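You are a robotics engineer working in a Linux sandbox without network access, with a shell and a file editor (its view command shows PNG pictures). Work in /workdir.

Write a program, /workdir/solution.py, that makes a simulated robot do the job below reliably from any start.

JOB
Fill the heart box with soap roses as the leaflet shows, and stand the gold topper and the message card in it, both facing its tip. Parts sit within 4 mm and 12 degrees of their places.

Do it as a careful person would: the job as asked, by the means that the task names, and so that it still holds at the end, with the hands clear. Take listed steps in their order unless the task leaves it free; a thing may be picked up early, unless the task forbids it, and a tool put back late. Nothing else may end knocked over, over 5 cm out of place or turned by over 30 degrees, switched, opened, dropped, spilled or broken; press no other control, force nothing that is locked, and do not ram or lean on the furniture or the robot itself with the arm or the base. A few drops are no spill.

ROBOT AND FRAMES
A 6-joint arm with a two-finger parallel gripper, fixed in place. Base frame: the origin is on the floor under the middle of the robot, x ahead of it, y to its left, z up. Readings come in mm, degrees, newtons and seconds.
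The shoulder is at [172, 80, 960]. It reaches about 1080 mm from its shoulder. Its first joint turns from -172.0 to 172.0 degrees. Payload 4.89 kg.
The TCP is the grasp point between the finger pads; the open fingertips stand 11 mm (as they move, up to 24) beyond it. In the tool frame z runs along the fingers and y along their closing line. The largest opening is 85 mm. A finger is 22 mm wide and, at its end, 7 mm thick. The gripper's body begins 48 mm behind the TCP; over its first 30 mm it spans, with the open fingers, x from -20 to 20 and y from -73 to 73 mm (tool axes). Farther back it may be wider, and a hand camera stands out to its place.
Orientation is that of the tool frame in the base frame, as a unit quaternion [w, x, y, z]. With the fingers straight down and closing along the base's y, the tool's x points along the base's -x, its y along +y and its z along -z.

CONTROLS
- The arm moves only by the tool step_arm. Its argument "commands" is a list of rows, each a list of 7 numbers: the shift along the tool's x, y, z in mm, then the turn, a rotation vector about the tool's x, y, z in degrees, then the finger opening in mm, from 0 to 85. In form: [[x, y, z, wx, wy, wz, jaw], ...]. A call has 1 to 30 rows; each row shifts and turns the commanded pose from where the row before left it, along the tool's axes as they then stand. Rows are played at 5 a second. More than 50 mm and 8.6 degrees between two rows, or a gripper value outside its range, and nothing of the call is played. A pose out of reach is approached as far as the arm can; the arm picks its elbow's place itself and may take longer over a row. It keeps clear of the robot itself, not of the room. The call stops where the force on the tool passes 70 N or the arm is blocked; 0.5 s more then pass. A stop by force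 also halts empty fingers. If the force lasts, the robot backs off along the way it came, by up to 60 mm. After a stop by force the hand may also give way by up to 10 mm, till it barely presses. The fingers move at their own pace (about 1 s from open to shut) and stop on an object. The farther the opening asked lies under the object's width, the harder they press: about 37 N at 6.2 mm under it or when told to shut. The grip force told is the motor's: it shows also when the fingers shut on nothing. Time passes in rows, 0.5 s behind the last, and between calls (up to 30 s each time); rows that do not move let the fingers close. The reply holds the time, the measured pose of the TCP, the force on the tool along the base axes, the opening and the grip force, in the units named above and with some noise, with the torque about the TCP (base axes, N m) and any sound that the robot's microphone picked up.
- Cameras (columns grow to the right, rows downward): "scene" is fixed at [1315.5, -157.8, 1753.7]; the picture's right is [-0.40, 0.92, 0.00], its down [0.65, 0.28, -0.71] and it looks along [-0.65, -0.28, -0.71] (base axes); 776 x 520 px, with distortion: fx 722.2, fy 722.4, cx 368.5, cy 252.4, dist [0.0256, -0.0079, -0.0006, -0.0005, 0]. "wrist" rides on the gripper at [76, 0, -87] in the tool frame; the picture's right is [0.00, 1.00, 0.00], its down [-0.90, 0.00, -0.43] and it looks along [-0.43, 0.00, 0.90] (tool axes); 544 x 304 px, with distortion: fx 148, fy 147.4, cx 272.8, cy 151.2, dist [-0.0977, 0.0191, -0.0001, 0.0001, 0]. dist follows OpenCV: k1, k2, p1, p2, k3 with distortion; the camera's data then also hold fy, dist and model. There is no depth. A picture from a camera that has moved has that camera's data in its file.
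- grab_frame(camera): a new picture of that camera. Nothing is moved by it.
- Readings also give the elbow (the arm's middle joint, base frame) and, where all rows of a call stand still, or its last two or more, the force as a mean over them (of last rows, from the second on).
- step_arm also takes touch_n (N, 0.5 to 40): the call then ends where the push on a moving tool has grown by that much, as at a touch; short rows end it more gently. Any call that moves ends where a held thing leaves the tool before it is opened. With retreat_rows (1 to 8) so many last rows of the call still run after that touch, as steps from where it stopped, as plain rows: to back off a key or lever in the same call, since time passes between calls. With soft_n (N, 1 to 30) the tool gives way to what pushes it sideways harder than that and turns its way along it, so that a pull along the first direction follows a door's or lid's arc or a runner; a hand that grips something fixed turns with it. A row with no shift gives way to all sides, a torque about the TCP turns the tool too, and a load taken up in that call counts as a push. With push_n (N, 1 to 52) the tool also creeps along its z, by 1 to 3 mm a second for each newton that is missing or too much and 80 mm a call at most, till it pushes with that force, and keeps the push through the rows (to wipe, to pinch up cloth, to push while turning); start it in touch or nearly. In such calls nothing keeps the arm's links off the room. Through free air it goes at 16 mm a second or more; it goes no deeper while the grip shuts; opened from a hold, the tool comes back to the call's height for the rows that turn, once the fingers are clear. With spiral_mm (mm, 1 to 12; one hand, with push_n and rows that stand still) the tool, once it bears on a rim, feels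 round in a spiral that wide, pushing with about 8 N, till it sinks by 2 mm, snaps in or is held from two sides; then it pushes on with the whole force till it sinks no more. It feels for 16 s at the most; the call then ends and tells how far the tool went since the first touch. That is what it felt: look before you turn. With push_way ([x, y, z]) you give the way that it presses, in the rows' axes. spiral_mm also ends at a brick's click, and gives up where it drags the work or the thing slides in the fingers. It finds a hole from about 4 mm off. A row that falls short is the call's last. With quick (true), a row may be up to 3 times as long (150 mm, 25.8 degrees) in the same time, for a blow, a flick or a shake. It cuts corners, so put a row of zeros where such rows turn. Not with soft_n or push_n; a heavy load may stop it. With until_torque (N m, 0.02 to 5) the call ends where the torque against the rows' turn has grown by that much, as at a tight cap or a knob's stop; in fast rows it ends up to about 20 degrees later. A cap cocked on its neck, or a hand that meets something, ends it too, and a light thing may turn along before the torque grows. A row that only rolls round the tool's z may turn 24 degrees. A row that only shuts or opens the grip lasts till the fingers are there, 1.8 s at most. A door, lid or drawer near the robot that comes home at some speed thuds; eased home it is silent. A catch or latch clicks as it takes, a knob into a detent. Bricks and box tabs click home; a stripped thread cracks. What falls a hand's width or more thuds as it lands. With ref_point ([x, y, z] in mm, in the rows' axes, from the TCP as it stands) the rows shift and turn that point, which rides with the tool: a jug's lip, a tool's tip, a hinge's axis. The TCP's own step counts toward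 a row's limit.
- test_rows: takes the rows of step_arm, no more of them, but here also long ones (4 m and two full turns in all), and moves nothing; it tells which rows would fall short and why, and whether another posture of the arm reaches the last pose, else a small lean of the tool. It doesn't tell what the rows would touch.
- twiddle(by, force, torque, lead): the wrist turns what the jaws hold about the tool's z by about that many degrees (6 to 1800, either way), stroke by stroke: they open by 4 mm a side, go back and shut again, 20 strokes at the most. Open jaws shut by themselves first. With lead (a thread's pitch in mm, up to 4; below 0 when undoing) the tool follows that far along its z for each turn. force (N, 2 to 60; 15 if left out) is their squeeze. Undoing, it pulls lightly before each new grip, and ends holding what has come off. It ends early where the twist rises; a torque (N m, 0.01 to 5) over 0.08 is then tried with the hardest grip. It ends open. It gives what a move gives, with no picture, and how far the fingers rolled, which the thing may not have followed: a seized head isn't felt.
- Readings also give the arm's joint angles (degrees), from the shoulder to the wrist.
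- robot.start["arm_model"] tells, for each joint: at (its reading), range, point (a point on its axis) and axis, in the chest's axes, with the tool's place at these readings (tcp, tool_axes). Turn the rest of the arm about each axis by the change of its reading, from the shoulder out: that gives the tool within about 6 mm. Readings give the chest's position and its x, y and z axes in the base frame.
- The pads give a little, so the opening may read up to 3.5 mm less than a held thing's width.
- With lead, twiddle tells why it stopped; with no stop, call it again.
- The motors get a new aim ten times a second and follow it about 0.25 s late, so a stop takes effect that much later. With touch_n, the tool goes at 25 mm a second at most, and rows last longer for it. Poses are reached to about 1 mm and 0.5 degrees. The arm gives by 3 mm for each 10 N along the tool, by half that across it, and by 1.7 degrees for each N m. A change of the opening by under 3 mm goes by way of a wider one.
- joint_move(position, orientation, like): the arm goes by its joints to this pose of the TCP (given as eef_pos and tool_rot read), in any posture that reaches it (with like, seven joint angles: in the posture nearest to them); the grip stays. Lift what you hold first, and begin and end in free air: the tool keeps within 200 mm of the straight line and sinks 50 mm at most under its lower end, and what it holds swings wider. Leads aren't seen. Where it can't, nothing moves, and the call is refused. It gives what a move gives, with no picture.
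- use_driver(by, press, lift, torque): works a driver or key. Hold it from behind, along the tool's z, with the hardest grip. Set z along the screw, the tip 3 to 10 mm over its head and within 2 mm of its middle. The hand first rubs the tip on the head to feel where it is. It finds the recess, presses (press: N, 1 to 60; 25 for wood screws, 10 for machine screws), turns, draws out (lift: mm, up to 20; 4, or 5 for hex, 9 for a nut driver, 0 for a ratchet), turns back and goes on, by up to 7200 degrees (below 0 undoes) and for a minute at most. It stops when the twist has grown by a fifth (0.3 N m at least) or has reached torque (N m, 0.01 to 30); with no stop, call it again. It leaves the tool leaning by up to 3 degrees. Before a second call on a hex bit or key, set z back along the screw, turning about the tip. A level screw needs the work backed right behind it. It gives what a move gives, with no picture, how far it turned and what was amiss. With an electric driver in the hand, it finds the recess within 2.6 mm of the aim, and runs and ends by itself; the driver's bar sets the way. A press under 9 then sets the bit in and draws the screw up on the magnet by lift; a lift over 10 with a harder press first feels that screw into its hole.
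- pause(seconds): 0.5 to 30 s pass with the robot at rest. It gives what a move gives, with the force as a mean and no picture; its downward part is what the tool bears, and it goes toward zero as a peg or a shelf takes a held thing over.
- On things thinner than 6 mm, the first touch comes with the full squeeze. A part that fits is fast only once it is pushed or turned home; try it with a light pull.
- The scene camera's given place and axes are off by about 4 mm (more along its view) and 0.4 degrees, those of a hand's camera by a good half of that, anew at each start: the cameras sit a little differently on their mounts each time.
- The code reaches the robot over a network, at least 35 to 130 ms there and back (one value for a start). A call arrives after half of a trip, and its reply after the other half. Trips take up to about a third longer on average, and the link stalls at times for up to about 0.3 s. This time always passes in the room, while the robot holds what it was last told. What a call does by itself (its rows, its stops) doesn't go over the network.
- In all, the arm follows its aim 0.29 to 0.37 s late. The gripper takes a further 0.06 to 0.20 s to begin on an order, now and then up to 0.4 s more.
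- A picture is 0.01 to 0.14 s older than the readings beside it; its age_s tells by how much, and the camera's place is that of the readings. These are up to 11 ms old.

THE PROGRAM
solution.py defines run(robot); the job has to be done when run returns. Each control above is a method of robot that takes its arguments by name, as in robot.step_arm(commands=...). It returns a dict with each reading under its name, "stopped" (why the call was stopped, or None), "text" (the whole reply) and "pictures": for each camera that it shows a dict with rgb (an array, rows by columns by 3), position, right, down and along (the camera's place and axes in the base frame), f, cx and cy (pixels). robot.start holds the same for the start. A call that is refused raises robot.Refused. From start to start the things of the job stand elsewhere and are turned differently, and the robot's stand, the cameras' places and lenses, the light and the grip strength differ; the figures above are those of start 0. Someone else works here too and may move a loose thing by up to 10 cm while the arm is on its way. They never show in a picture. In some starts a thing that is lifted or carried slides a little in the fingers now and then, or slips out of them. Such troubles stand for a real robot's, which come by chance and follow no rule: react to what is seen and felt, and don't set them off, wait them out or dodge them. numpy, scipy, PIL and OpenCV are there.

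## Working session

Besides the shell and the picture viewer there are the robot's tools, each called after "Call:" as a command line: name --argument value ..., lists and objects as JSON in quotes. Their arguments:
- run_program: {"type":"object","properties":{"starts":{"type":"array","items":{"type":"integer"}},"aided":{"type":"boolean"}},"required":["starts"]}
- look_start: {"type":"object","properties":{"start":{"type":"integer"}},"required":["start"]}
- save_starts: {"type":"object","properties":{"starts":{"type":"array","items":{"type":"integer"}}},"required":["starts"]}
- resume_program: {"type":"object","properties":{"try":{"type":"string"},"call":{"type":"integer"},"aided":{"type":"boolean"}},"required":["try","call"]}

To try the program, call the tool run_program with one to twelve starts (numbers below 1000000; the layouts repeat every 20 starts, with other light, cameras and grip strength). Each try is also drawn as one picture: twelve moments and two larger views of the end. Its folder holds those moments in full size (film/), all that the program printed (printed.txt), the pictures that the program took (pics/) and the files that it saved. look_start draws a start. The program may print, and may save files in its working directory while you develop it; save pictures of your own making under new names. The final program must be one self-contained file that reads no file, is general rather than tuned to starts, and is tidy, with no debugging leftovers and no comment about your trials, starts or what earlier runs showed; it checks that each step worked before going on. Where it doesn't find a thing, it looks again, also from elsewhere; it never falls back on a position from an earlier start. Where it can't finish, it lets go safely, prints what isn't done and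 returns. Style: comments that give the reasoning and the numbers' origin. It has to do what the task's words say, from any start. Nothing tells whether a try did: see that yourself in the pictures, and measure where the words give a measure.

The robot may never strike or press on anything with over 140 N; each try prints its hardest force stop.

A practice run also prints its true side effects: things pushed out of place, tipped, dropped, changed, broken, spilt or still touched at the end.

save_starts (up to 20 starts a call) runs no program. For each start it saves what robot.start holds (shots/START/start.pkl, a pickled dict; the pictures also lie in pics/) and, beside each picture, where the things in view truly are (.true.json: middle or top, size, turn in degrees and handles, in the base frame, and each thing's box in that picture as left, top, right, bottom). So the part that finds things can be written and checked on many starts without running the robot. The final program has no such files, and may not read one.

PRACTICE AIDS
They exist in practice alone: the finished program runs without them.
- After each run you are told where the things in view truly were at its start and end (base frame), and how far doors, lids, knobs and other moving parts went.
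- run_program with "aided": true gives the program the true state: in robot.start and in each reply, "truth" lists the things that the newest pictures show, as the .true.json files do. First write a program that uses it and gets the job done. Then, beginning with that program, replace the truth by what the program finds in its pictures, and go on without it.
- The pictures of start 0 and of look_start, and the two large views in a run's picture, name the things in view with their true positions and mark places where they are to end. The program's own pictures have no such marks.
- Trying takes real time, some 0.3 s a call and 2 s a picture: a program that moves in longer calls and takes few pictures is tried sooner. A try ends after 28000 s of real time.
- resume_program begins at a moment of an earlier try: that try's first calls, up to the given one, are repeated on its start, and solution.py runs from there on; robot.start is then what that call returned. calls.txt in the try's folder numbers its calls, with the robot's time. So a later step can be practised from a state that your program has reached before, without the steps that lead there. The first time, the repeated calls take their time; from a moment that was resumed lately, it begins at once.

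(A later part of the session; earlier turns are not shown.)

Call:
run_program --starts '[40,41,42,43,44,45,46,53]'

```text
start 40: the program ran to its end; ended at 697 s after 485 calls; force stops 0; side effects: none; picture: runs/023_start40/film.png
truly, at the start (base frame, mm): red soap rose middle [700.0, -580.0, 776.0], turned 180.0 degrees; red soap rose middle [816.0, -580.0, 776.0], turned 180.0 degrees; red soap rose middle [758.0, -522.0, 776.0], turned 180.0 degrees; pink soap rose middle [758.0, -580.0, 776.0], turned 180.0 degrees; red soap rose middle [700.0, -464.0, 776.0], turned 180.0 degrees; pink soap rose middle [816.0, -522.0, 776.0], turned 180.0 degrees; red soap rose middle [816.0, -464.0, 776.0], turned 180.0 degrees; red soap rose middle [262.0, -580.0, 776.0], turned 180.0 degrees; pink soap rose middle [320.0, -580.0, 776.0], turned 180.0 degrees; white soap rose middle [700.0, -522.0, 776.0], turned 180.0 degrees; pink soap rose middle [262.0, -522.0, 776.0], turned 180.0 degrees; red soap rose middle [204.0, -580.0, 776.0], turned 180.0 degrees; red soap rose middle [204.0, -522.0, 776.0], turned 180.0 degrees; pink soap rose middle [262.0, -464.0, 776.0], turned 180.0 degrees; red soap rose middle [320.0, -464.0, 776.0], turned 180.0 degrees; red soap rose middle [204.0, -464.0, 776.0], turned 180.0 degrees
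truly, at the end (base frame, mm): red soap rose middle [600.0, -530.0, 796.0], turned -179.0 degrees; red soap rose middle [505.0, -390.0, 796.0], turned -180.0 degrees; red soap rose middle [600.0, -483.0, 796.0], turned -179.0 degrees; pink soap rose middle [459.0, -484.0, 796.0], turned -180.0 degrees; red soap rose middle [554.0, -578.0, 796.0], turned 121.0 degrees; pink soap rose middle [505.0, -437.0, 796.0], turned -179.0 degrees; red soap rose middle [412.0, -485.0, 796.0], turned -180.0 degrees; red soap rose middle [552.0, -437.0, 796.0], turned -180.0 degrees; pink soap rose middle [553.0, -531.0, 796.0], turned -179.0 degrees; white soap rose middle [506.0, -484.0, 796.0], turned -179.0 degrees; pink soap rose middle [460.0, -532.0, 796.0], turned -179.0 degrees; red soap rose middle [458.0, -437.0, 796.0], turned -180.0 degrees; red soap rose middle [412.0, -532.0, 796.0], turned -179.0 degrees; pink soap rose middle [553.0, -484.0, 796.0], turned 121.0 degrees; red soap rose middle [507.0, -531.0, 796.0], turned -119.0 degrees; red soap rose middle [460.0, -579.0, 796.0], turned -179.0 degrees
seat 8 short -1.0 swung 6.5
seat 15 short -1.2 swung 6.8
binds [-0.6  0.9  0.4] [0.02 0.03 0.  ]
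binds [ 0.2 -0.1  0.6] [-0.04  0.01  0.05]
binds [-1.3 -0.5  0.4] [-0.03  0.05 -0.01]
seat 17 short 2.7 swung 1.1
pressed -0.4
The box is filled as the leaflet shows.

start 41: the program ran to its end; ended at 693 s after 462 calls; force stops 0; side effects: none; picture: runs/023_start41/film.png
truly, at the start (base frame, mm): red soap rose middle [700.0, -580.0, 776.0], turned 180.0 degrees; red soap rose middle [816.0, -580.0, 776.0], turned 180.0 degrees; red soap rose middle [758.0, -522.0, 776.0], turned 180.0 degrees; pink soap rose middle [758.0, -580.0, 776.0], turned 180.0 degrees; red soap rose middle [700.0, -464.0, 776.0], turned 180.0 degrees; pink soap rose middle [816.0, -522.0, 776.0], turned 180.0 degrees; red soap rose middle [816.0, -464.0, 776.0], turned 180.0 degrees; red soap rose middle [262.0, -580.0, 776.0], turned 180.0 degrees; pink soap rose middle [320.0, -580.0, 776.0], turned 180.0 degrees; white soap rose middle [700.0, -522.0, 776.0], turned 180.0 degrees; pink soap rose middle [262.0, -522.0, 776.0], turned 180.0 degrees; red soap rose middle [204.0, -580.0, 776.0], turned 180.0 degrees; red soap rose middle [204.0, -522.0, 776.0], turned 180.0 degrees; pink soap rose middle [262.0, -464.0, 776.0], turned 180.0 degrees; red soap rose middle [320.0, -464.0, 776.0], turned 180.0 degrees; red soap rose middle [204.0, -464.0, 776.0], turned 180.0 degrees
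truly, at the end (base frame, mm): red soap rose middle [599.0, -529.0, 796.0], turned -180.0 degrees; red soap rose middle [504.0, -389.0, 796.0], turned 180.0 degrees; red soap rose middle [599.0, -482.0, 796.0], turned -180.0 degrees; pink soap rose middle [458.0, -483.0, 796.0], turned 180.0 degrees; red soap rose middle [553.0, -577.0, 796.0], turned 120.0 degrees; pink soap rose middle [504.0, -436.0, 796.0], turned 180.0 degrees; red soap rose middle [411.0, -484.0, 796.0], turned -180.0 degrees; red soap rose middle [551.0, -436.0, 796.0], turned 180.0 degrees; pink soap rose middle [552.0, -529.0, 796.0], turned -180.0 degrees; white soap rose middle [505.0, -483.0, 796.0], turned -180.0 degrees; pink soap rose middle [459.0, -531.0, 796.0], turned 180.0 degrees; red soap rose middle [457.0, -437.0, 796.0], turned -180.0 degrees; red soap rose middle [411.0, -531.0, 796.0], turned -180.0 degrees; pink soap rose middle [552.0, -483.0, 796.0], turned 120.0 degrees; red soap rose middle [505.0, -530.0, 796.0], turned -119.0 degrees; red soap rose middle [459.0, -577.0, 796.0], turned -180.0 degrees
The box is filled as the leaflet shows.

start 42: the program ran to its end; ended at 686 s after 495 calls; force stops 0; side effects: none; picture: runs/023_start42/film.png
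truly, at the start (base frame, mm): red soap rose middle [700.0, -580.0, 776.0], turned 180.0 degrees; red soap rose middle [816.0, -580.0, 776.0], turned 180.0 degrees; red soap rose middle [758.0, -522.0, 776.0], turned 180.0 degrees; pink soap rose middle [758.0, -580.0, 776.0], turned 180.0 degrees; red soap rose middle [700.0, -464.0, 776.0], turned 180.0 degrees; pink soap rose middle [816.0, -522.0, 776.0], turned 180.0 degrees; red soap rose middle [816.0, -464.0, 776.0], turned 180.0 degrees; red soap rose middle [262.0, -580.0, 776.0], turned 180.0 degrees; pink soap rose middle [320.0, -580.0, 776.0], turned 180.0 degrees; white soap rose middle [700.0, -522.0, 776.0], turned 180.0 degrees; pink soap rose middle [262.0, -522.0, 776.0], turned 180.0 degrees; red soap rose middle [204.0, -580.0, 776.0], turned 180.0 degrees; red soap rose middle [204.0, -522.0, 776.0], turned 180.0 degrees; pink soap rose middle [262.0, -464.0, 776.0], turned 180.0 degrees; red soap rose middle [320.0, -464.0, 776.0], turned 180.0 degrees; red soap rose middle [204.0, -464.0, 776.0], turned 180.0 degrees
truly, at the end (base frame, mm): red soap rose middle [599.0, -526.0, 796.0], turned 179.0 degrees; red soap rose middle [507.0, -383.0, 796.0], turned 179.0 degrees; red soap rose middle [600.0, -480.0, 796.0], turned 179.0 degrees; pink soap rose middle [459.0, -477.0, 796.0], turned 180.0 degrees; red soap rose middle [551.0, -572.0, 796.0], turned 119.0 degrees; pink soap rose middle [507.0, -431.0, 796.0], turned 179.0 degrees; red soap rose middle [412.0, -476.0, 796.0], turned 178.0 degrees; red soap rose middle [554.0, -431.0, 796.0], turned 163.0 degrees; pink soap rose middle [552.0, -525.0, 796.0], turned 179.0 degrees; white soap rose middle [506.0, -478.0, 796.0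], turned 179.0 degrees; pink soap rose middle [458.0, -524.0, 796.0], turned 135.0 degrees; red soap rose middle [460.0, -430.0, 796.0], turned 179.0 degrees; red soap rose middle [411.0, -523.0, 796.0], turned 180.0 degrees; pink soap rose middle [553.0, -478.0, 796.0], turned 119.0 degrees; red soap rose middle [505.0, -525.0, 796.0], turned -121.0 degrees; red soap rose middle [457.0, -571.0, 796.0], turned 180.0 degrees
binds [-0.1 -2.2  0.1] [-0.06  0.    0.01]
enter 8 try 1
seat 8 short -1.0 swung 7.6
The box is filled as the leaflet shows.

start 43: the program ran to its end; ended at 673 s after 462 calls; force stops 0; side effects: none; picture: runs/023_start43/film.png
truly, at the start (base frame, mm): red soap rose middle [700.0, -580.0, 776.0], turned 180.0 degrees; red soap rose middle [816.0, -580.0, 776.0], turned 180.0 degrees; red soap rose middle [758.0, -522.0, 776.0], turned 180.0 degrees; pink soap rose middle [758.0, -580.0, 776.0], turned 180.0 degrees; red soap rose middle [700.0, -464.0, 776.0], turned 180.0 degrees; pink soap rose middle [816.0, -522.0, 776.0], turned 180.0 degrees; red soap rose middle [816.0, -464.0, 776.0], turned 180.0 degrees; red soap rose middle [262.0, -580.0, 776.0], turned 180.0 degrees; pink soap rose middle [320.0, -580.0, 776.0], turned 180.0 degrees; white soap rose middle [700.0, -522.0, 776.0], turned 180.0 degrees; pink soap rose middle [262.0, -522.0, 776.0], turned 180.0 degrees; red soap rose middle [204.0, -580.0, 776.0], turned 180.0 degrees; red soap rose middle [204.0, -522.0, 776.0], turned 180.0 degrees; pink soap rose middle [262.0, -464.0, 776.0], turned 180.0 degrees; red soap rose middle [320.0, -464.0, 776.0], turned 180.0 degrees; red soap rose middle [204.0, -464.0, 776.0], turned 180.0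 degrees
truly, at the end (base frame, mm): red soap rose middle [597.0, -526.0, 796.0], turned -180.0 degrees; red soap rose middle [502.0, -386.0, 796.0], turned 179.0 degrees; red soap rose middle [596.0, -479.0, 796.0], turned -179.0 degrees; pink soap rose middle [455.0, -479.0, 796.0], turned -180.0 degrees; red soap rose middle [550.0, -572.0, 796.0], turned 120.0 degrees; pink soap rose middle [502.0, -433.0, 796.0], turned 136.0 degrees; red soap rose middle [408.0, -479.0, 796.0], turned -179.0 degrees; red soap rose middle [549.0, -431.0, 796.0], turned 166.0 degrees; pink soap rose middle [550.0, -525.0, 796.0], turned -180.0 degrees; white soap rose middle [502.0, -479.0, 796.0], turned -180.0 degrees; pink soap rose middle [456.0, -526.0, 796.0], turned -180.0 degrees; red soap rose middle [455.0, -433.0, 796.0], turned 180.0 degrees; red soap rose middle [409.0, -526.0, 796.0], turned -180.0 degrees; pink soap rose middle [550.0, -478.0, 796.0], turned 120.0 degrees; red soap rose middle [503.0, -526.0, 796.0], turned -120.0 degrees; red soap rose middle [456.0, -573.0, 796.0], turned -180.0 degrees
seat 3 short -0.6 swung 6.5
seat 14 short -0.3 swung 7.2
seat 15 short 1.3 swung 10.2
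The box is filled as the leaflet shows.

start 44: the program ran to its end; ended at 1295 s after 959 calls; force stops 0; side effects: none; picture: runs/023_start44/film.png
truly, at the start (base frame, mm): red soap rose middle [700.0, -580.0, 776.0], turned 180.0 degrees; red soap rose middle [816.0, -580.0, 776.0], turned 180.0 degrees; red soap rose middle [758.0, -522.0, 776.0], turned 180.0 degrees; pink soap rose middle [758.0, -580.0, 776.0], turned 180.0 degrees; red soap rose middle [700.0, -464.0, 776.0], turned 180.0 degrees; pink soap rose middle [816.0, -522.0, 776.0], turned 180.0 degrees; red soap rose middle [816.0, -464.0, 776.0], turned 180.0 degrees; red soap rose middle [262.0, -580.0, 776.0], turned 180.0 degrees; pink soap rose middle [320.0, -580.0, 776.0], turned 180.0 degrees; white soap rose middle [700.0, -522.0, 776.0], turned 180.0 degrees; pink soap rose middle [262.0, -522.0, 776.0], turned 180.0 degrees; red soap rose middle [204.0, -580.0, 776.0], turned 180.0 degrees; red soap rose middle [204.0, -522.0, 776.0], turned 180.0 degrees; pink soap rose middle [262.0, -464.0, 776.0], turned 180.0 degrees; red soap rose middle [320.0, -464.0, 776.0], turned 180.0 degrees; red soap rose middle [204.0, -464.0, 776.0], turned 180.0 degrees
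truly, at the end (base frame, mm): red soap rose middle [600.0, -527.0, 796.0], turned -179.0 degrees; red soap rose middle [507.0, -386.0, 796.0], turned 180.0 degrees; red soap rose middle [601.0, -480.0, 796.0], turned -180.0 degrees; pink soap rose middle [460.0, -480.0, 796.0], turned 180.0 degrees; red soap rose middle [553.0, -574.0, 796.0], turned 124.0 degrees; pink soap rose middle [507.0, -433.0, 796.0], turned 135.0 degrees; red soap rose middle [413.0, -479.0, 796.0], turned 180.0 degrees; red soap rose middle [554.0, -433.0, 796.0], turned 165.0 degrees; pink soap rose middle [553.0, -527.0, 796.0], turned 180.0 degrees; white soap rose middle [507.0, -480.0, 796.0], turned -178.0 degrees; pink soap rose middle [459.0, -527.0, 796.0], turned 135.0 degrees; red soap rose middle [460.0, -433.0, 796.0], turned 180.0 degrees; red soap rose middle [412.0, -526.0, 796.0], turned -180.0 degrees; pink soap rose middle [554.0, -480.0, 796.0], turned 120.0 degrees; red soap rose middle [506.0, -527.0, 796.0], turned -119.0 degrees; red soap rose middle [459.0, -574.0, 796.0], turned 180.0 degrees
MISSING Counter({'white': 1})
MISSING Counter({'white': 1})
MISSING Counter({'white': 1})
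the white rose +0 mm across and +0 mm toward the tip: no white rose was found
binds [0.4 0.4 0. ] [0.02 0.   0.03]
binds [-0.5 -1.4  0.8] [-0.03 -0.02 -0.01]
binds [ 0.6 -0.4  0.2] [-0.06  0.01 -0.03]
seat 0 short 6.4 swung 4.3
pressed -0.0
seat 11 short 0.4 swung 6.9
the card: it wouldn't go in
binds [-0.4  1.7 -0.1] [ 0.04  0.02 -0.03]
binds [-0.5 -0.5  0.1] [-0.04 -0.02  0.  ]
binds [ 0.4 -0.6 -0.1] [0.   0.04 0.  ]
seat 16 short 4.3 swung 0.4
The box is filled as the leaflet shows.

start 45: the program ran to its end; ended at 649 s after 458 calls; force stops 0; side effects: none; picture: runs/023_start45/film.png
truly, at the start (base frame, mm): red soap rose middle [700.0, -580.0, 776.0], turned 180.0 degrees; red soap rose middle [816.0, -580.0, 776.0], turned 180.0 degrees; red soap rose middle [758.0, -522.0, 776.0], turned 180.0 degrees; pink soap rose middle [758.0, -580.0, 776.0], turned 180.0 degrees; red soap rose middle [700.0, -464.0, 776.0], turned 180.0 degrees; pink soap rose middle [816.0, -522.0, 776.0], turned 180.0 degrees; red soap rose middle [816.0, -464.0, 776.0], turned 180.0 degrees; red soap rose middle [262.0, -580.0, 776.0], turned 180.0 degrees; pink soap rose middle [320.0, -580.0, 776.0], turned 180.0 degrees; white soap rose middle [700.0, -522.0, 776.0], turned 180.0 degrees; pink soap rose middle [262.0, -522.0, 776.0], turned 180.0 degrees; red soap rose middle [204.0, -580.0, 776.0], turned 180.0 degrees; red soap rose middle [204.0, -522.0, 776.0], turned 180.0 degrees; pink soap rose middle [262.0, -464.0, 776.0], turned 180.0 degrees; red soap rose middle [320.0, -464.0, 776.0], turned 180.0 degrees; red soap rose middle [204.0, -464.0, 776.0], turned 180.0 degrees
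truly, at the end (base frame, mm): red soap rose middle [594.0, -528.0, 796.0], turned -179.0 degrees; red soap rose middle [499.0, -389.0, 796.0], turned 180.0 degrees; red soap rose middle [593.0, -482.0, 796.0], turned -179.0 degrees; pink soap rose middle [452.0, -483.0, 796.0], turned -179.0 degrees; red soap rose middle [547.0, -575.0, 796.0], turned 121.0 degrees; pink soap rose middle [499.0, -436.0, 796.0], turned -180.0 degrees; red soap rose middle [452.0, -435.0, 796.0], turned -180.0 degrees; red soap rose middle [546.0, -435.0, 796.0], turned 165.0 degrees; pink soap rose middle [547.0, -529.0, 796.0], turned -179.0 degrees; white soap rose middle [499.0, -483.0, 796.0], turned -179.0 degrees; pink soap rose middle [453.0, -530.0, 796.0], turned 135.0 degrees; red soap rose middle [405.0, -483.0, 796.0], turned -179.0 degrees; red soap rose middle [406.0, -530.0, 796.0], turned -179.0 degrees; pink soap rose middle [546.0, -482.0, 796.0], turned 121.0 degrees; red soap rose middle [500.0, -530.0, 796.0], turned -120.0 degrees; red soap rose middle [453.0, -576.0, 796.0], turned -179.0 degrees
The box is filled as the leaflet shows.

start 46: the program ran to its end; ended at 745 s after 499 calls; force stops 0; side effects: none; picture: runs/023_start46/film.png
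truly, at the start (base frame, mm): red soap rose middle [700.0, -580.0, 776.0], turned 180.0 degrees; red soap rose middle [816.0, -580.0, 776.0], turned 180.0 degrees; red soap rose middle [758.0, -522.0, 776.0], turned 180.0 degrees; pink soap rose middle [758.0, -580.0, 776.0], turned 180.0 degrees; red soap rose middle [700.0, -464.0, 776.0], turned 180.0 degrees; pink soap rose middle [816.0, -522.0, 776.0], turned 180.0 degrees; red soap rose middle [816.0, -464.0, 776.0], turned 180.0 degrees; red soap rose middle [262.0, -580.0, 776.0], turned 180.0 degrees; pink soap rose middle [320.0, -580.0, 776.0], turned 180.0 degrees; white soap rose middle [700.0, -522.0, 776.0], turned 180.0 degrees; pink soap rose middle [262.0, -522.0, 776.0], turned 180.0 degrees; red soap rose middle [204.0, -580.0, 776.0], turned 180.0 degrees; red soap rose middle [204.0, -522.0, 776.0], turned 180.0 degrees; pink soap rose middle [262.0, -464.0, 776.0], turned 180.0 degrees; red soap rose middle [320.0, -464.0, 776.0], turned 180.0 degrees; red soap rose middle [204.0, -464.0, 776.0], turned 180.0 degrees
truly, at the end (base frame, mm): red soap rose middle [600.0, -527.0, 796.0], turned -179.0 degrees; red soap rose middle [504.0, -389.0, 796.0], turned -179.0 degrees; red soap rose middle [599.0, -480.0, 796.0], turned -179.0 degrees; pink soap rose middle [459.0, -483.0, 796.0], turned -179.0 degrees; red soap rose middle [555.0, -575.0, 796.0], turned -134.0 degrees; pink soap rose middle [505.0, -436.0, 796.0], turned -179.0 degrees; red soap rose middle [412.0, -485.0, 796.0], turned -179.0 degrees; red soap rose middle [552.0, -435.0, 796.0], turned 166.0 degrees; pink soap rose middle [554.0, -528.0, 796.0], turned -179.0 degrees; white soap rose middle [506.0, -482.0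, 796.0], turned -179.0 degrees; pink soap rose middle [460.0, -530.0, 796.0], turned 136.0 degrees; red soap rose middle [458.0, -436.0, 796.0], turned -179.0 degrees; red soap rose middle [413.0, -531.0, 796.0], turned -179.0 degrees; pink soap rose middle [553.0, -482.0, 796.0], turned 122.0 degrees; red soap rose middle [507.0, -529.0, 796.0], turned -119.0 degrees; red soap rose middle [461.0, -577.0, 796.0], turned -179.0 degrees
SLOT NOT SEEN
enter 16 try 1
The box is filled as the leaflet shows.

start 53: the program ran to its end; ended at 794 s after 527 calls; force stops 0; side effects: none; picture: runs/023_start53/film.png
truly, at the start (base frame, mm): red soap rose middle [700.0, -580.0, 776.0], turned 180.0 degrees; red soap rose middle [816.0, -580.0, 776.0], turned 180.0 degrees; red soap rose middle [758.0, -522.0, 776.0], turned 180.0 degrees; pink soap rose middle [758.0, -580.0, 776.0], turned 180.0 degrees; red soap rose middle [700.0, -464.0, 776.0], turned 180.0 degrees; pink soap rose middle [816.0, -522.0, 776.0], turned 180.0 degrees; red soap rose middle [816.0, -464.0, 776.0], turned 180.0 degrees; red soap rose middle [262.0, -580.0, 776.0], turned 180.0 degrees; pink soap rose middle [320.0, -580.0, 776.0], turned 180.0 degrees; white soap rose middle [700.0, -522.0, 776.0], turned 180.0 degrees; pink soap rose middle [262.0, -522.0, 776.0], turned 180.0 degrees; red soap rose middle [204.0, -580.0, 776.0], turned 180.0 degrees; red soap rose middle [204.0, -522.0, 776.0], turned 180.0 degrees; pink soap rose middle [262.0, -464.0, 776.0], turned 180.0 degrees; red soap rose middle [320.0, -464.0, 776.0], turned 180.0 degrees; red soap rose middle [204.0, -464.0, 776.0], turned 180.0 degrees
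truly, at the end (base frame, mm): red soap rose middle [598.0, -528.0, 796.0], turned -180.0 degrees; red soap rose middle [502.0, -388.0, 796.0], turned 180.0 degrees; red soap rose middle [597.0, -482.0, 796.0], turned -180.0 degrees; pink soap rose middle [456.0, -482.0, 796.0], turned -180.0 degrees; red soap rose middle [551.0, -576.0, 796.0], turned 120.0 degrees; pink soap rose middle [503.0, -435.0, 796.0], turned -180.0 degrees; red soap rose middle [409.0, -483.0, 796.0], turned -180.0 degrees; red soap rose middle [550.0, -434.0, 796.0], turned 165.0 degrees; pink soap rose middle [550.0, -528.0, 796.0], turned -180.0 degrees; white soap rose middle [503.0, -482.0, 796.0], turned -180.0 degrees; pink soap rose middle [456.0, -529.0, 796.0], turned 180.0 degrees; red soap rose middle [455.0, -436.0, 796.0], turned -180.0 degrees; red soap rose middle [409.0, -529.0, 796.0], turned -179.0 degrees; pink soap rose middle [550.0, -481.0, 796.0], turned 121.0 degrees; red soap rose middle [503.0, -529.0, 796.0], turned -119.0 degrees; red soap rose middle [456.0, -576.0, 796.0], turned -180.0 degrees
binds [ 0.6 -4.5 -0.5] [-0.17 -0.03  0.  ]
binds [ 1.4 -0.6  0.8] [-0.03 -0.01 -0.01]
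binds [1.5 0.  1.5] [0.01 0.05 0.01]
binds [ 0.8 -0.1  0.7] [0.   0.02 0.01]
seat 2 short 3.1 swung 13.7
pressed -0.2
seat 6 short 0.1 swung 5.1
the card: it slipped out of the fingers
The box is filled as the leaflet shows.
```

```bash
cd /workdir && ls && wc -l p1.py p2.py p3.py p4.py && cat p4.py
```

```text
A.pkl
C.pkl
M.pkl
ba.py
build.py
c1.py
c2.py
c3.py
crop.py
dbg.py
e0.npy
e1.py
e10.py
e11.py
e2.py
e3.py
e4.py
e5.py
e6.py
e7.py
e8.py
e9.py
ed.py
geo.py
lib.py
log.txt
mont.py
p1.py
p1_v17.py
p2.py
p2_step.py
p2_v17.py
p3.py
p3_v17.py
p4.py
p4_old.py
p4_v17.py
pics
probe.py
res.py
runs
shots
solution.py
st.sh
start0
t.py
v
w1.py
w2.py
w3.py
  310 p1.py
  277 p2.py
  196 p3.py
  806 p4.py
 1589 total


# ---------------------------------------------------------------------------- the job

# At these leans the stem's tip shows beyond the rose's head or the topper's collar. With more
# lean the fingers would brush the neighbouring roses.
ROSE_LEAN, TOPPER_LEAN = 13.0, 20.0
ROSE_AXIS = hand(0, ROSE_LEAN).inv().apply(-UP)  # how a rose should hang in the tool frame
# The hand makes up for a part that hangs askew by up to this; the fingers have no room for more.
MOST_TILT = 16.0
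# A head grips at 35 mm; 6 mm less presses with 15 to 37 N, which soap bears.
ROSE_OPEN, ROSE_GRIP, ROSE_RELEASE = 46.0, 29.0, 44.0
FLAT_OPEN = 30.0    # for the card and the topper, which may lean by 10 mm in their holders
FINGER_REACH = 24.0  # the fingertips beyond the TCP
HOVER = HEAD_HEIGHT + 8  # a part's foot this high over the foam passes over the roses
# Tipped by this, the card's lower corner leads the other by 7 mm. It is set down CARD_MARGIN
# inside the slot's end, which is more than the camera may be wrong about it.
CARD_TIP, CARD_MARGIN = 10.0, 12.0
# A hole takes a stem from 2 mm off, and the slot takes the card's corner from 0.5 mm off.
ROUND_PROBES = [2.2 * heading(angle)[:2] for angle in (0, 180, 90, 270, 45, 225, 135, 315)]
SLOT_PROBES = [(0, v) for v in (0.6, -0.6, 0, 1.2, -1.2, 0.3, -0.3, 1.8, -1.8, 0.9, -0.9, 0)]
TRIES = 8  # for each part


class Job:
    def __init__(self, robot):
        self.robot, self.arm = robot, Arm(robot)
        self.mount, self.balance = np.zeros(6), np.ones(3)
        self.hand_points = hand_points()
        self.box = self.holder = self.topper = self.held = None
        self.racks = []
        self.stock = []      # the roses in the racks
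        self.begun = set()   # the holes whose roses have left the stock
        self.filled = set()  # the holes that hold their parts
        self.failed_grips = []

    # ------------------------------------------------------------------------ looking

    @property
    def foam(self):
        return self.box.origin[2]

    def look(self, camera="wrist"):
        picture = self.robot.grab_frame(camera=camera)["pictures"][camera]
        return View(picture, self.mount, self.balance) if camera == "wrist" else View(picture)

    def look_from(self, eye, yaw, lean):
        """A picture with the camera at eye; the hand leans further where the arm's reach asks."""
        for more in (0, 12, 24):
            turn = hand(yaw, lean + more)
            place = eye - turn.apply(CAMERA)
            if self.arm.reaches(place, turn):
                self.arm.travel(place, turn, self.travel_height(), rest=2)
                return self.look()
        raise Trouble("a place to look from is out of reach")

    def look_down_on(self, place, height, yaw=None):
        """A view from straight above; the lean brings the place near the picture's middle."""
        return self.look_from(place + height * UP, bearing(place) if yaw is None else yaw, -10)

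    def overview(self, yaw_change=0.0):
        """From 340 mm up the whole board shows, with its length across the picture."""
        yaw = self.box.yaw + self.camera_side(90, -90) + yaw_change
        return self.look_down_on(self.box.origin, 340, yaw)

    def travel_height(self):
        """The TCP's height at which empty fingers pass over everything, even a standing card."""
        return self.foam + SEATED_TOP["card"] + FINGER_REACH + 10

    def sightings(self):
        """Pictures in which to seek the box: those at hand, then from other places."""
        yield View(self.robot.start["pictures"]["scene"])
        yield View(self.robot.start["pictures"]["wrist"])
        height = max(self.arm.place[2], SHOULDER[2]) + 120
        first = yaw_of(self.arm.place - SHOULDER)
        for swing in (0, -40, -80, -40, 0, 40, 80):
            place = np.r_[(SHOULDER + 480 * heading(first + swing))[:2], height]
            self.arm.travel(place, hand(bearing(place), -10), height, rest=2)
            yield self.look("scene")
            yield self.look()

    def find_box(self):
        """Finds the box, and calibrates the hand camera and the colours on it."""
        for sighting in self.sightings():
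            self.box = find_empty_box(sighting)
            if self.box and self.measure_box():
                return
        self.box = None
        raise Trouble("the heart box wasn't found")

    def measure_box(self):
        for _ in range(2):  # a guess from afar is up to 100 mm off; from above, about 10 mm
            view, guess = self.overview(), self.box
            self.box = find_empty_box(view) or guess
            if np.linalg.norm(self.box.origin - guess.origin) < 60:
                break
        if self.box is guess:
            return False
        # Turning the hand tells the mount's sideways error from the box's place, and leaning
        # it tells the error along the fingers from the box's height.
        pictures, side = [view.picture], bearing(self.box.origin)
        for turn, lean, back, height in ((-60, 0, 60, 230), (0, -20, 0, 240), (0, 20, 130, 190),
                                         (60, 0, 60, 230)):
            eye = self.box.origin + back * heading(side + turn) + height * UP
            pictures.append(self.look_from(eye, side + turn, lean).picture)
        mount, box, misfit = calibrate(pictures, self.box)
        print('calib', mount.round(2), box.origin.round(1), round(box.yaw, 2), round(misfit, 3))  # dbg
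        if misfit > 0.25:  # a good fit leaves under 0.1 pixel
            return False
        self.mount, self.box = mount, box
        foam = Plan(View(view.picture, mount), box, 60, 2.0).rgb
        self.balance = FOAM_RGB / np.median(foam.reshape(-1, 3), 0)
        return True

    def in_box(self, place):
        return cv2.pointPolygonTest(OUTLINE, tuple(self.box.local(place).tolist()), False) > 0

    def top_at(self, hole):
        """The top of the part that belongs in a hole, once it is seated."""
        return self.box.at(hole, SEATED_TOP[PARTS[hole]])

    def follow_box(self, view):
        """Updates the box, which is light and slides, from the holes that show. Returns them."""
        found = find_holes(view, self.box, [hole for hole in HOLES if hole not in self.filled], 7)
        if found:
            self.box = fit_frame(self.box, list(found), list(found.values()), stiffness=0.3)
        return found

    def box_has_moved(self, view):
        """Whether the green fits the heart clearly better elsewhere. The holes alone can't
        tell, as their pattern repeats."""
        anywhere, _ = match_box(view, self.box.origin, 110, self.box.yaw + np.arange(-40, 41, 10))
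        here, _ = match_box(view, self.box.origin, 6, [self.box.yaw])
        log('  moved?', round(float(anywhere), 3), round(float(here), 3))  # dbg
        return anywhere > here + 0.04

    def find_box_again(self):
        """Finds the box from above, roughly by its outline and then by its holes and roses.
        Returns the picture."""
        for yaw_change in (0, 40):
            view = self.overview(yaw_change)
            score, box = match_box(view, self.box.origin, 130)
            roses = find_roses(view, box.origin + HEAD_HEIGHT * UP, 140)
            marks = {hole: rose.top for hole in HOLES for rose in roses
                     if rose.colour == PARTS[hole] and apart(rose.top, box.at(hole)) < 15}
            marks.update(find_holes(view, box, HOLES, 12))
            if score > 0.2 and len(marks) >= 8:  # full of roses, the box still scores 0.4
                before = self.box  # dbg
                self.box = fit_frame(box, list(marks), list(marks.values()))
                print('  box again', round(float(score), 2), len(marks), box.origin - self.box.origin, round(box.yaw - self.box.yaw, 1), 'from before', self.box.origin - before.origin, round(self.box.yaw - before.yaw, 2))  # dbg
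                if apart(self.box.origin, before.origin) > 6: print('BOX MOVED', self.box)  # dbg
                return view
        raise Trouble("the heart box was lost from sight")

    def take_stock(self, view):
        """Adds the roses outside the box to the stock. The white one is as grey as the racks;
        it is sought in the cells that the coloured ones leave free."""
        def is_new(top):
            return not self.in_box(top) and all(apart(top, rose.top) > 25 for rose in self.stock)

        level = self.box.origin + ROSE_TOP * UP
        self.stock += [rose for rose in find_roses(view, level, 430) if is_new(rose.top)]
        self.racks = max(find_racks(self.stock), self.racks, key=len)
        if "white" in self.missing():
            self.stock += [Rose("white", top) for rack in self.racks for top in rack.at(RACK_CELLS)
                           if is_new(top) and is_white_rose(view, top)]

    def stock_has_moved(self, view):
        seen = find_roses(view, self.box.origin + ROSE_TOP * UP, 430)
        kept = [any(apart(rose.top, other.top) < 10 and rose.colour == other.colour
                    for other in seen) for rose in self.stock]
        return sum(kept) < 0.6 * len(kept)

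    def sight_block(self, block):
        """Goes over a small grey block. Returns it as the card's holder, or else the topper
        that stands in it, with None for the other."""
        view = self.look_down_on(np.r_[block[:2], self.foam], 230)
        holder = find_holder(view, np.r_[block[:2], self.foam + HOLDER_TOP])
        if holder:
            return holder, None
        return None, find_topper(view, np.r_[block[:2], self.foam + TOPPER_TOP - 7])

    def missing(self):
        """The parts still to be placed that weren't found."""
        found = Counter([rose.colour for rose in self.stock]
                        + ["card"] * bool(self.holder) + ["topper"] * bool(self.topper))
        return Counter(part for hole, part in PARTS.items() if hole not in self.filled) - found

    def survey(self):
        """Finds the parts still to be placed, looking again from other angles for missing ones."""
        self.stock, self.holder, self.topper = [], None, None
        for yaw_change in (0, 30, -20):
            view = self.overview(yaw_change)
            self.take_stock(view)
            for block in find_grey_blocks(view, self.box.origin + (HOLDER_TOP + 4) * UP, 430):
                if {"card", "topper"} & set(self.missing()):
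                    holder, topper = self.sight_block(block)
                    self.holder, self.topper = self.holder or holder, self.topper or topper
            print('stock', ''.join(sorted(r.colour[0] for r in self.stock)), self.holder, self.topper)  # dbg
            if not self.missing():
                return
            print('MISSING', self.missing())  # dbg

    # ------------------------------------------------------------------------ keeping clear

    def obstacles(self):
        """What stands up from the board, as upright cylinders: (middle of the top, radius)."""
        things = [(rose.top, HEAD_RADIUS) for rose in self.stock]
        things += [(self.top_at(hole), CARD_WIDTH / 2) for hole in self.filled]
        if self.holder:
            things += [(self.holder.at((u, 0), CARD_TOP - HOLDER_TOP), 14) for u in (-12, 0, 12)]
        if self.topper:
            things += [(self.topper.at((u, 0), 7), 11) for u in (-12, 0, 12)]
        return things

    def edges(self):
        """The rim of the box and the edges of the racks, as rows of such cylinders."""
        things = [(top, 5) for top in self.box.at(along_edges(OUTLINE, 7), RIM_TOP)]
        inset = along_edges(rectangle(RACK_SIZE - 20, RACK_SIZE - 20), 10)
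        return things + [(top, 10) for rack in self.racks for top in rack.at(inset, -HEAD_HEIGHT)]

    def clearance(self, place, turn, things):
        """The gap between the hand in a pose and some cylinders, up to 10 mm."""
        points = place + turn.apply(self.hand_points)
        points, gap = points[np.argsort(points[:, 2])], 10.0
        for top, radius in things:
            low = points[:np.searchsorted(points[:, 2], top[2] + gap)]
            gap = np.maximum(apart(low.T, top) - radius, low[:, 2] - top[2]).min(initial=gap)
        return gap

    def carry_height(self, goal, hang):
        """The TCP's height at which a part that hangs so far under it clears the way to goal."""
        way = np.linspace(self.arm.place, goal, 30)
        tops = [top[2] for top, radius in self.obstacles()
                if np.linalg.norm(way[:, :2] - top[:2], axis=1).min() < radius + 45]
        return max([self.foam + HOVER] + [top + 18 for top in tops]) + hang

    def nearest_yaw(self, yaws, place):
        return min(yaws, key=lambda yaw: abs(wrap(yaw - bearing(place))))

    def camera_side(self, *sides):
        """Of some headings in the box's frame, the one that points most toward the robot."""
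        return self.nearest_yaw(self.box.yaw + np.array(sides), self.box.origin) - self.box.yaw

    # ------------------------------------------------------------------------ gripping

    def grip(self, place, turn, jaw, widths, descent):
        """Comes down on a part from `descent` above, feeling its way, and closes on it."""
        arm = self.arm
        arm.go(place + descent * UP, turn, rest=1)
        arm.settle(np.zeros(3), place + descent * UP, 1.0)
        if not arm.lower(descent, force=6, step=5):
            arm.settle(np.zeros(3), place, 0.8)
        elif arm.place[2] < place[2] + 7:  # the fingertips are on what the part lies on
            arm.rise(arm.aim[2] + 3, step=3)
        else:
            raise Trouble("the fingers met something on the way down")
        arm.go(jaw=jaw, rest=2)
        if not widths[0] < arm.width < widths[1]:
            raise Trouble(f"the fingers closed to {arm.width:.1f} mm, which doesn't fit the part")

    def take(self, pivot, foot, mark, depth):
        """Draws out the part just gripped. Its points are given in the base frame."""
        arm = self.arm
        points = arm.in_tool(np.array([pivot, foot, mark]))
        points[:, 1] -= points[0, 1]  # the pads have centred it
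        held = Held(*points, arm.width, arm.point(points[1]), arm.aim_turn, depth)
        arm.draw_out(depth + 2)
        self.held = held

    def check_grip(self):
        if self.arm.width < self.arm.jaw + 0.6:  # the thinnest part, the card, reads 1 mm
            raise Slipped("it slipped out of the fingers")

    def carry(self, foot, turn):
        """Brings the held part's foot to a point, over whatever stands on the way."""
        place = foot - turn.apply(self.held.foot)
        self.arm.travel(place, turn, self.carry_height(place, place[2] - foot[2]), rest=2)
< truncated lines 335-578 >
...      # Seen along its axis, a head shows its rim, which is 6 mm from its middle.
        head = head + 6 * axis[2] ** 2 * axis
        return np.r_[head[:2], max(head[2], self.ground(head) + HEAD_HEIGHT / 2)], axis

    def stray_grips(self, head, axis):
        """Poses in which to grip a rose that lies about, best first, with their merits. The best
        leave the hand 2 mm of room and hold the rose most nearly as if it stood."""
        things = [(top, radius) for top, radius in self.obstacles() + self.edges()
                  if apart(top, head) < 200]
        things += [(head + out * axis + 2 * UP, 3) for out in (22, 29, 36)]
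        grips = []
        for side, lean in itertools.product(range(-160, 161, 10), (ROSE_LEAN, -5, -18, -30, -43)):
            if lean > -20 or abs(side) >= 100:  # a low wrist keeps to the robot's side
                turn = hand(bearing(head) + side, lean)
                # The pads close on the widest part, 2 mm high to keep their tips off the ground.
                place = head - 2.5 * axis + 2 * UP - turn.apply([0, 0, 11])
                askew = angle_between(turn.inv().apply(axis), ROSE_AXIS)
                room = min(self.clearance(place, turn, things), 2)
                grips.append((30 * room - askew - 0.01 * abs(side), place, turn))
        return sorted(grips, key=lambda grip: -grip[0])

    def pick_stray(self, head, axis):
        self.arm.go(jaw=ROSE_OPEN)
        for merit, place, turn in self.stray_grips(head, axis)[:40]:
            if any(apart(head, other) < 8 and (turn.inv() * tried).magnitude() < 0.35
                   for other, tried in self.failed_grips):
                continue
            self.failed_grips.append((head, turn))
            print('  stray grip', round(merit, 1), round(yaw_of(turn.apply([1, 0, 0]))), round(angle_between(turn.apply(UP), -UP)), 'askew', round(angle_between(turn.inv().apply(axis), ROSE_AXIS)))  # dbg
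            try:
                self.arm.travel(place + 70 * UP, turn, self.travel_height())
            except Trouble:  # out of reach in this pose
                continue
            self.grip(place, turn, ROSE_GRIP, (30, 42), 40)
            tip = head + (HEAD_HEIGHT / 2 + STEM_LENGTH) * axis
            self.take(head - 2.5 * axis, tip, tip, STEM_LENGTH)
            self.failed_grips = []
            return
        raise Trouble("it lies out of reach")

    def lay_down(self):
        """Lays the held rose where it has most room, turned so that it is best gripped again."""
        things = self.obstacles() + self.edges()
        spots = [*self.box.at(HOLES)]
        spots += [spot for rack in self.racks for spot in rack.at(RACK_CELLS / 2, -HEAD_HEIGHT)]
        spot = max(spots, key=lambda spot: min(apart(spot, top) - radius for top, radius in things))
        head = spot + 15 * UP
        # A lying rose rests on its head and on its stem's tip, which points 23 degrees down.
        stem_yaws = np.arange(0, 360, 30)
        merits = [self.stray_grips(head, unit(heading(yaw) - np.tan(np.radians(23)) * UP))[0][0]
                  for yaw in stem_yaws]

        def merit(turn):  # let go with its stem pointing up, it would come to stand on its head
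            axis = turn.apply(self.held.axis)
            room = self.clearance(head - turn.apply([0, 0, 11]), turn, things)
            return (np.interp(yaw_of(axis), stem_yaws, merits, period=360) + 30 * min(room, 2)
                    - 2 * abs(angle_between(axis, -UP) - 67))

        turns = [hand(bearing(spot) + side) for side in range(-150, 151, 15)]
        turns += [hand(bearing(spot) + side, 30) for side in range(-120, 121, 15)]
        turn = max(turns, key=merit)
        print('lay down', spot.round(), round(yaw_of(turn.apply([1, 0, 0]))), turn.apply(self.held.axis))  # dbg
        hang = HEAD_HEIGHT + STEM_LENGTH
        place = spot + (hang + 15) * UP
        self.arm.travel(place, turn, self.carry_height(place, hang))
        self.arm.lower(hang + 15 - FINGER_REACH, force=3, step=3)
        self.release(ROSE_OPEN)

    # ------------------------------------------------------------------------ card and topper

    def message_shows_toward(self, top, side):
        """Looks at a standing card from one side. top: the frame of its top edge."""
        self.arm.go(jaw=85)
        view = self.look_from(top.origin + 150 * heading(side) + 112 * UP, side, 20)
        return shows_message(view, top)

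    def aim_card(self, side, trust):
        """Measures the slot from straight above, then the card's near corner against the foam
        just beside the slot. Returns where that corner is to go, and the tipped hand's turn."""
        for _ in range(3):
            turn, guess = hand(self.box.yaw + side), Frame(self.box.at(SLOT), self.box.yaw)
            self.carry(guess.origin + HOVER * UP - turn.apply(CAMERA * (1, 0, 0)), turn)
            view = self.look()
            slot = None if self.box_has_moved(view) else find_slot(view, guess)
            if slot:
                self.box = Frame(self.box.origin + slot.origin - guess.origin, self.box.yaw)
                along = heading(slot.yaw + side)
                self.carry(slot.at((0, 5), HOVER) - 8 * along, turn)
                self.measure_held(self.look(), EDGE)
                # Seen edge on, the card is under a pixel wide and its far end can fade from the
                # picture. That looks like a swing away from the camera, so only part is trusted.
                axis = self.held.axis
                self.held.swing(axis, axis * (trust if axis[0] < 0 else 1, 1, 1))
                return (slot.origin + (SLOT_LENGTH / 2 - CARD_MARGIN) * along,
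                        self.upright(turn) * Rotation.from_euler("y", -CARD_TIP, degrees=True))
            print('SLOT NOT SEEN')  # dbg
            self.find_box_again()
        raise Trouble("its slot wasn't seen")

    def work_card_in(self, side):
        """With one corner in the slot, the card's lower edge rests on the slot's far end. It is
        stepped along until the other corner drops in too, and then stood upright. Returns
        whether that corner dropped."""
        arm, held, yaw = self.arm, self.held, self.box.yaw + side
        for count in range(16):
            before = arm.place[2]
            # The slot is 2 mm longer than the card, so a step of 1.5 mm can't pass the place.
            arm.go(arm.aim + 1.5 * heading(yaw))
            arm.lower(4, force=4, step=1.5)
            log('  card at', self.box.local(arm.point(held.mark)), round(arm.point(held.mark)[2] - self.foam, 1))  # dbg
            if before - arm.place[2] > 1.5:  # riding on its edge, it sinks by 0.3 mm a step
                # It now passes through the slot's middle, which tells exactly how it hangs.
                was = held.foot  # dbg
                held.swing(held.axis, arm.in_tool(self.box.at(SLOT)) - held.pivot)
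                print('  card in after', count, held.foot - was)  # dbg
                turn = self.upright(hand(yaw))
                foot = arm.aim + arm.aim_turn.apply(held.foot)
                arm.go(foot - turn.apply(held.foot), turn, step=3)
                return True
        return False

    def stand_card(self, hole):
        if self.holder:
            self.holder, _ = self.sight_block(self.holder.origin)
        if not self.holder:
            raise Trouble("it wasn't found")
        top = Frame(np.r_[self.holder.origin[:2], self.foam + CARD_TOP], self.holder.yaw)
        near = self.nearest_yaw(top.yaw + np.array([90, -90]), top.origin)
        facing = near if self.message_shows_toward(top, near) else near + 180
        swing = self.box.yaw + 90 - facing  # this turns the message toward the box's tip
        yaw = min(top.yaw + np.array([0, 180]), key=lambda yaw: max(
            abs(wrap(yaw - bearing(top.origin))), abs(wrap(yaw + swing - bearing(self.box.origin)))))
        self.arm.travel(top.origin + 45 * UP, hand(yaw), self.travel_height(), jaw=FLAT_OPEN)
        self.grip(top.origin, hand(yaw), 0, (0.7, 4), FINGER_REACH + 6)
        self.holder = None
        foot = top.origin - CARD_HEIGHT * UP
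        self.take(top.origin - 11 * UP, foot, foot + CARD_WIDTH / 2 * heading(yaw), 16)
        side = yaw + swing - self.box.yaw
        if not any(self.enter(partial(self.aim_card, side, trust), 0.35, SLOT_PROBES, 3)
                   and self.work_card_in(side) for trust in (0.5, 0.0, 1.0)):
            raise Trouble("it wouldn't go in")
        self.leave_seated(hole, CARD_DEPTH, FLAT_OPEN)

    def stand_topper(self, hole):
        if self.topper:
            _, self.topper = self.sight_block(self.topper.origin)
        if not self.topper:
            raise Trouble("it wasn't found")
        top = np.r_[self.topper.origin[:2], self.foam + TOPPER_TOP]
        yaw = self.nearest_yaw(self.topper.yaw + np.array([0, 180]), top)
        place = top - 3 * UP + 11 * np.tan(np.radians(TOPPER_LEAN)) * heading(yaw)
        turn = hand(yaw, TOPPER_LEAN)
        self.arm.travel(place + 45 * UP, turn, self.travel_height(), jaw=FLAT_OPEN)
        self.grip(place, turn, 0, (1.5, 5), FINGER_REACH + 8)
        self.topper = None
        foot = top - TOPPER_HEIGHT * UP
        self.take(top - 14 * UP, foot, foot, TOPPER_DEPTH)
        side = self.camera_side(0, 180)  # its two faces are alike
        aim = partial(self.aim_stem, hole, side, TOPPER_LEAN, SPIKE)
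        if not self.enter(aim, 0.5, ROUND_PROBES, 4):
            raise Trouble("it wouldn't go in")
        self.leave_seated(hole, TOPPER_DEPTH, FLAT_OPEN)

    # ------------------------------------------------------------------------ checking and mending

    def stands(self, hole, overview):
        """Whether the part that belongs in a hole is seen standing there, facing the right way."""
        top = Frame(self.top_at(hole), self.box.yaw)
        if PARTS[hole] == "card":
            return self.message_shows_toward(top, self.box.yaw + 90)
        if PARTS[hole] == "topper":
            heart = find_topper(self.look_down_on(self.box.at(hole), 230), top.origin - 7 * UP)
            print('  topper at', heart and (top.local(heart.origin), round(wrap(2 * (heart.yaw - top.yaw)) / 2, 1)))  # dbg
            return bool(heart) and abs(wrap(2 * (heart.yaw - top.yaw))) < 2 * 12
        if PARTS[hole] == "white":
            return is_white_rose(overview, top.origin)
        return any(rose.colour == PARTS[hole] for rose in find_roses(overview, top.origin, 6))

    def inspect(self, holes):
        """Looks at some holes that should be filled. Returns those whose parts don't show."""
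        for _ in range(2):
            view = self.find_box_again()
            holes = [hole for hole in holes if not self.stands(hole, view)]
            if not holes:
                break
            print('NOT SEEN STANDING', holes)  # dbg
        return holes

    def put_back(self):
        """Returns the held part to where it stood. If it won't go in there, it is let go while
        it rests on its holder, so that it doesn't fall."""
        held = self.held
        mouth = held.home + held.home_depth * UP
        self.carry(np.r_[mouth[:2], self.foam + HOVER], held.home_turn)
        for probe in [(0, 0)] + ROUND_PROBES:
            self.arm.rise(self.arm.aim[2] + 3, step=5)
            if self.offer(held.foot, mouth + np.r_[probe, 0], self.upright(held.home_turn), 0.5) > 4:
                self.push_home(held.home[2])
                break
        self.release(held.width + 10)

    def free_hand(self, part):
        """Leaves the hand empty, open and high, whatever went wrong."""
        arm = self.arm
        if self.held:
            with suppress(Slipped):
                self.put_back() if part in ("card", "topper") else self.lay_down()
        self.held = None
        arm.go(jaw=max(arm.width + 10, FLAT_OPEN) if arm.jaw < arm.width - 0.5 else None)
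        arm.rise(self.travel_height(), step=12)

    def give_up(self):
        """Where even the way back is barred, a held part is set down on what lies under it."""
        with suppress(Trouble, self.robot.Refused):
            if self.held:
                self.arm.lower(HOVER - HOLDER_TOP + 60, force=4, step=5)
                self.release(self.held.width + 10)
            self.arm.rise(self.arm.aim[2] + 60, step=12)

    def take_bearings(self, hole):
        """Looks round after a mishap: anything may have moved, and a part that slipped may have
        dropped into its hole."""
        view = self.find_box_again()
        if self.stands(hole, view) and self.press_home(hole):
            self.filled.add(hole)
        if hole not in self.begun or self.stock_has_moved(view):
            self.survey()

    def fill(self, hole):
        """Puts a part in its hole, or gives up after several tries."""
        part = PARTS[hole]
        place = {"card": self.stand_card, "topper": self.stand_topper}.get(part, self.plant_rose)
        for attempt in range(TRIES):
            try:
                if attempt:
                    self.take_bearings(hole)
                if hole not in self.filled:
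                    place(hole)
                return
            except Trouble as why:
                print(f"{describe(hole)}: {why}")
                print('TROUBLE at', self.arm.place, self.held and self.held.home); self.look(); self.look('scene')  # dbg
                if isinstance(why, Slipped):
                    self.held = None
                self.free_hand(part)

    def do_step(self, holes):
        """Fills these holes and checks them. What isn't seen in place then is done again: a rose
        that lay hemmed in by others may have room by now."""
        for _ in range(2):
            self.failed_grips = []
            for hole in holes:
                if hole not in self.filled:
                    self.fill(hole)
            self.filled -= set(self.inspect([hole for hole in holes if hole in self.filled]))
            if self.filled.issuperset(holes):
                return


def describe(hole):
    part = PARTS[hole]
    if part in ("card", "topper"):
        return f"the {part}"
    return f"the {part} rose {hole[0]:+.0f} mm across and {hole[1]:+.0f} mm toward the tip"


def run(robot):
    job = Job(robot)
    try:
        job.find_box()
        job.survey()
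        due = []
        for step in LEAFLET:
            due = [hole for hole in due if hole not in job.filled] + list(step)
            job.do_step(due)
        # Placing the card and the topper, the hand has passed over the roses once more.
        job.filled -= set(job.inspect([hole for hole in job.filled if hole not in LEAFLET[-1]]))
    except (Trouble, robot.Refused) as why:
        print(f"Stopped: {why}")
        job.give_up()
    for hole in PARTS:
        if hole not in job.filled:
            print(f"Not done: {describe(hole)}")
    if len(job.filled) == len(PARTS):
        print("The box is filled as the leaflet shows.")
```

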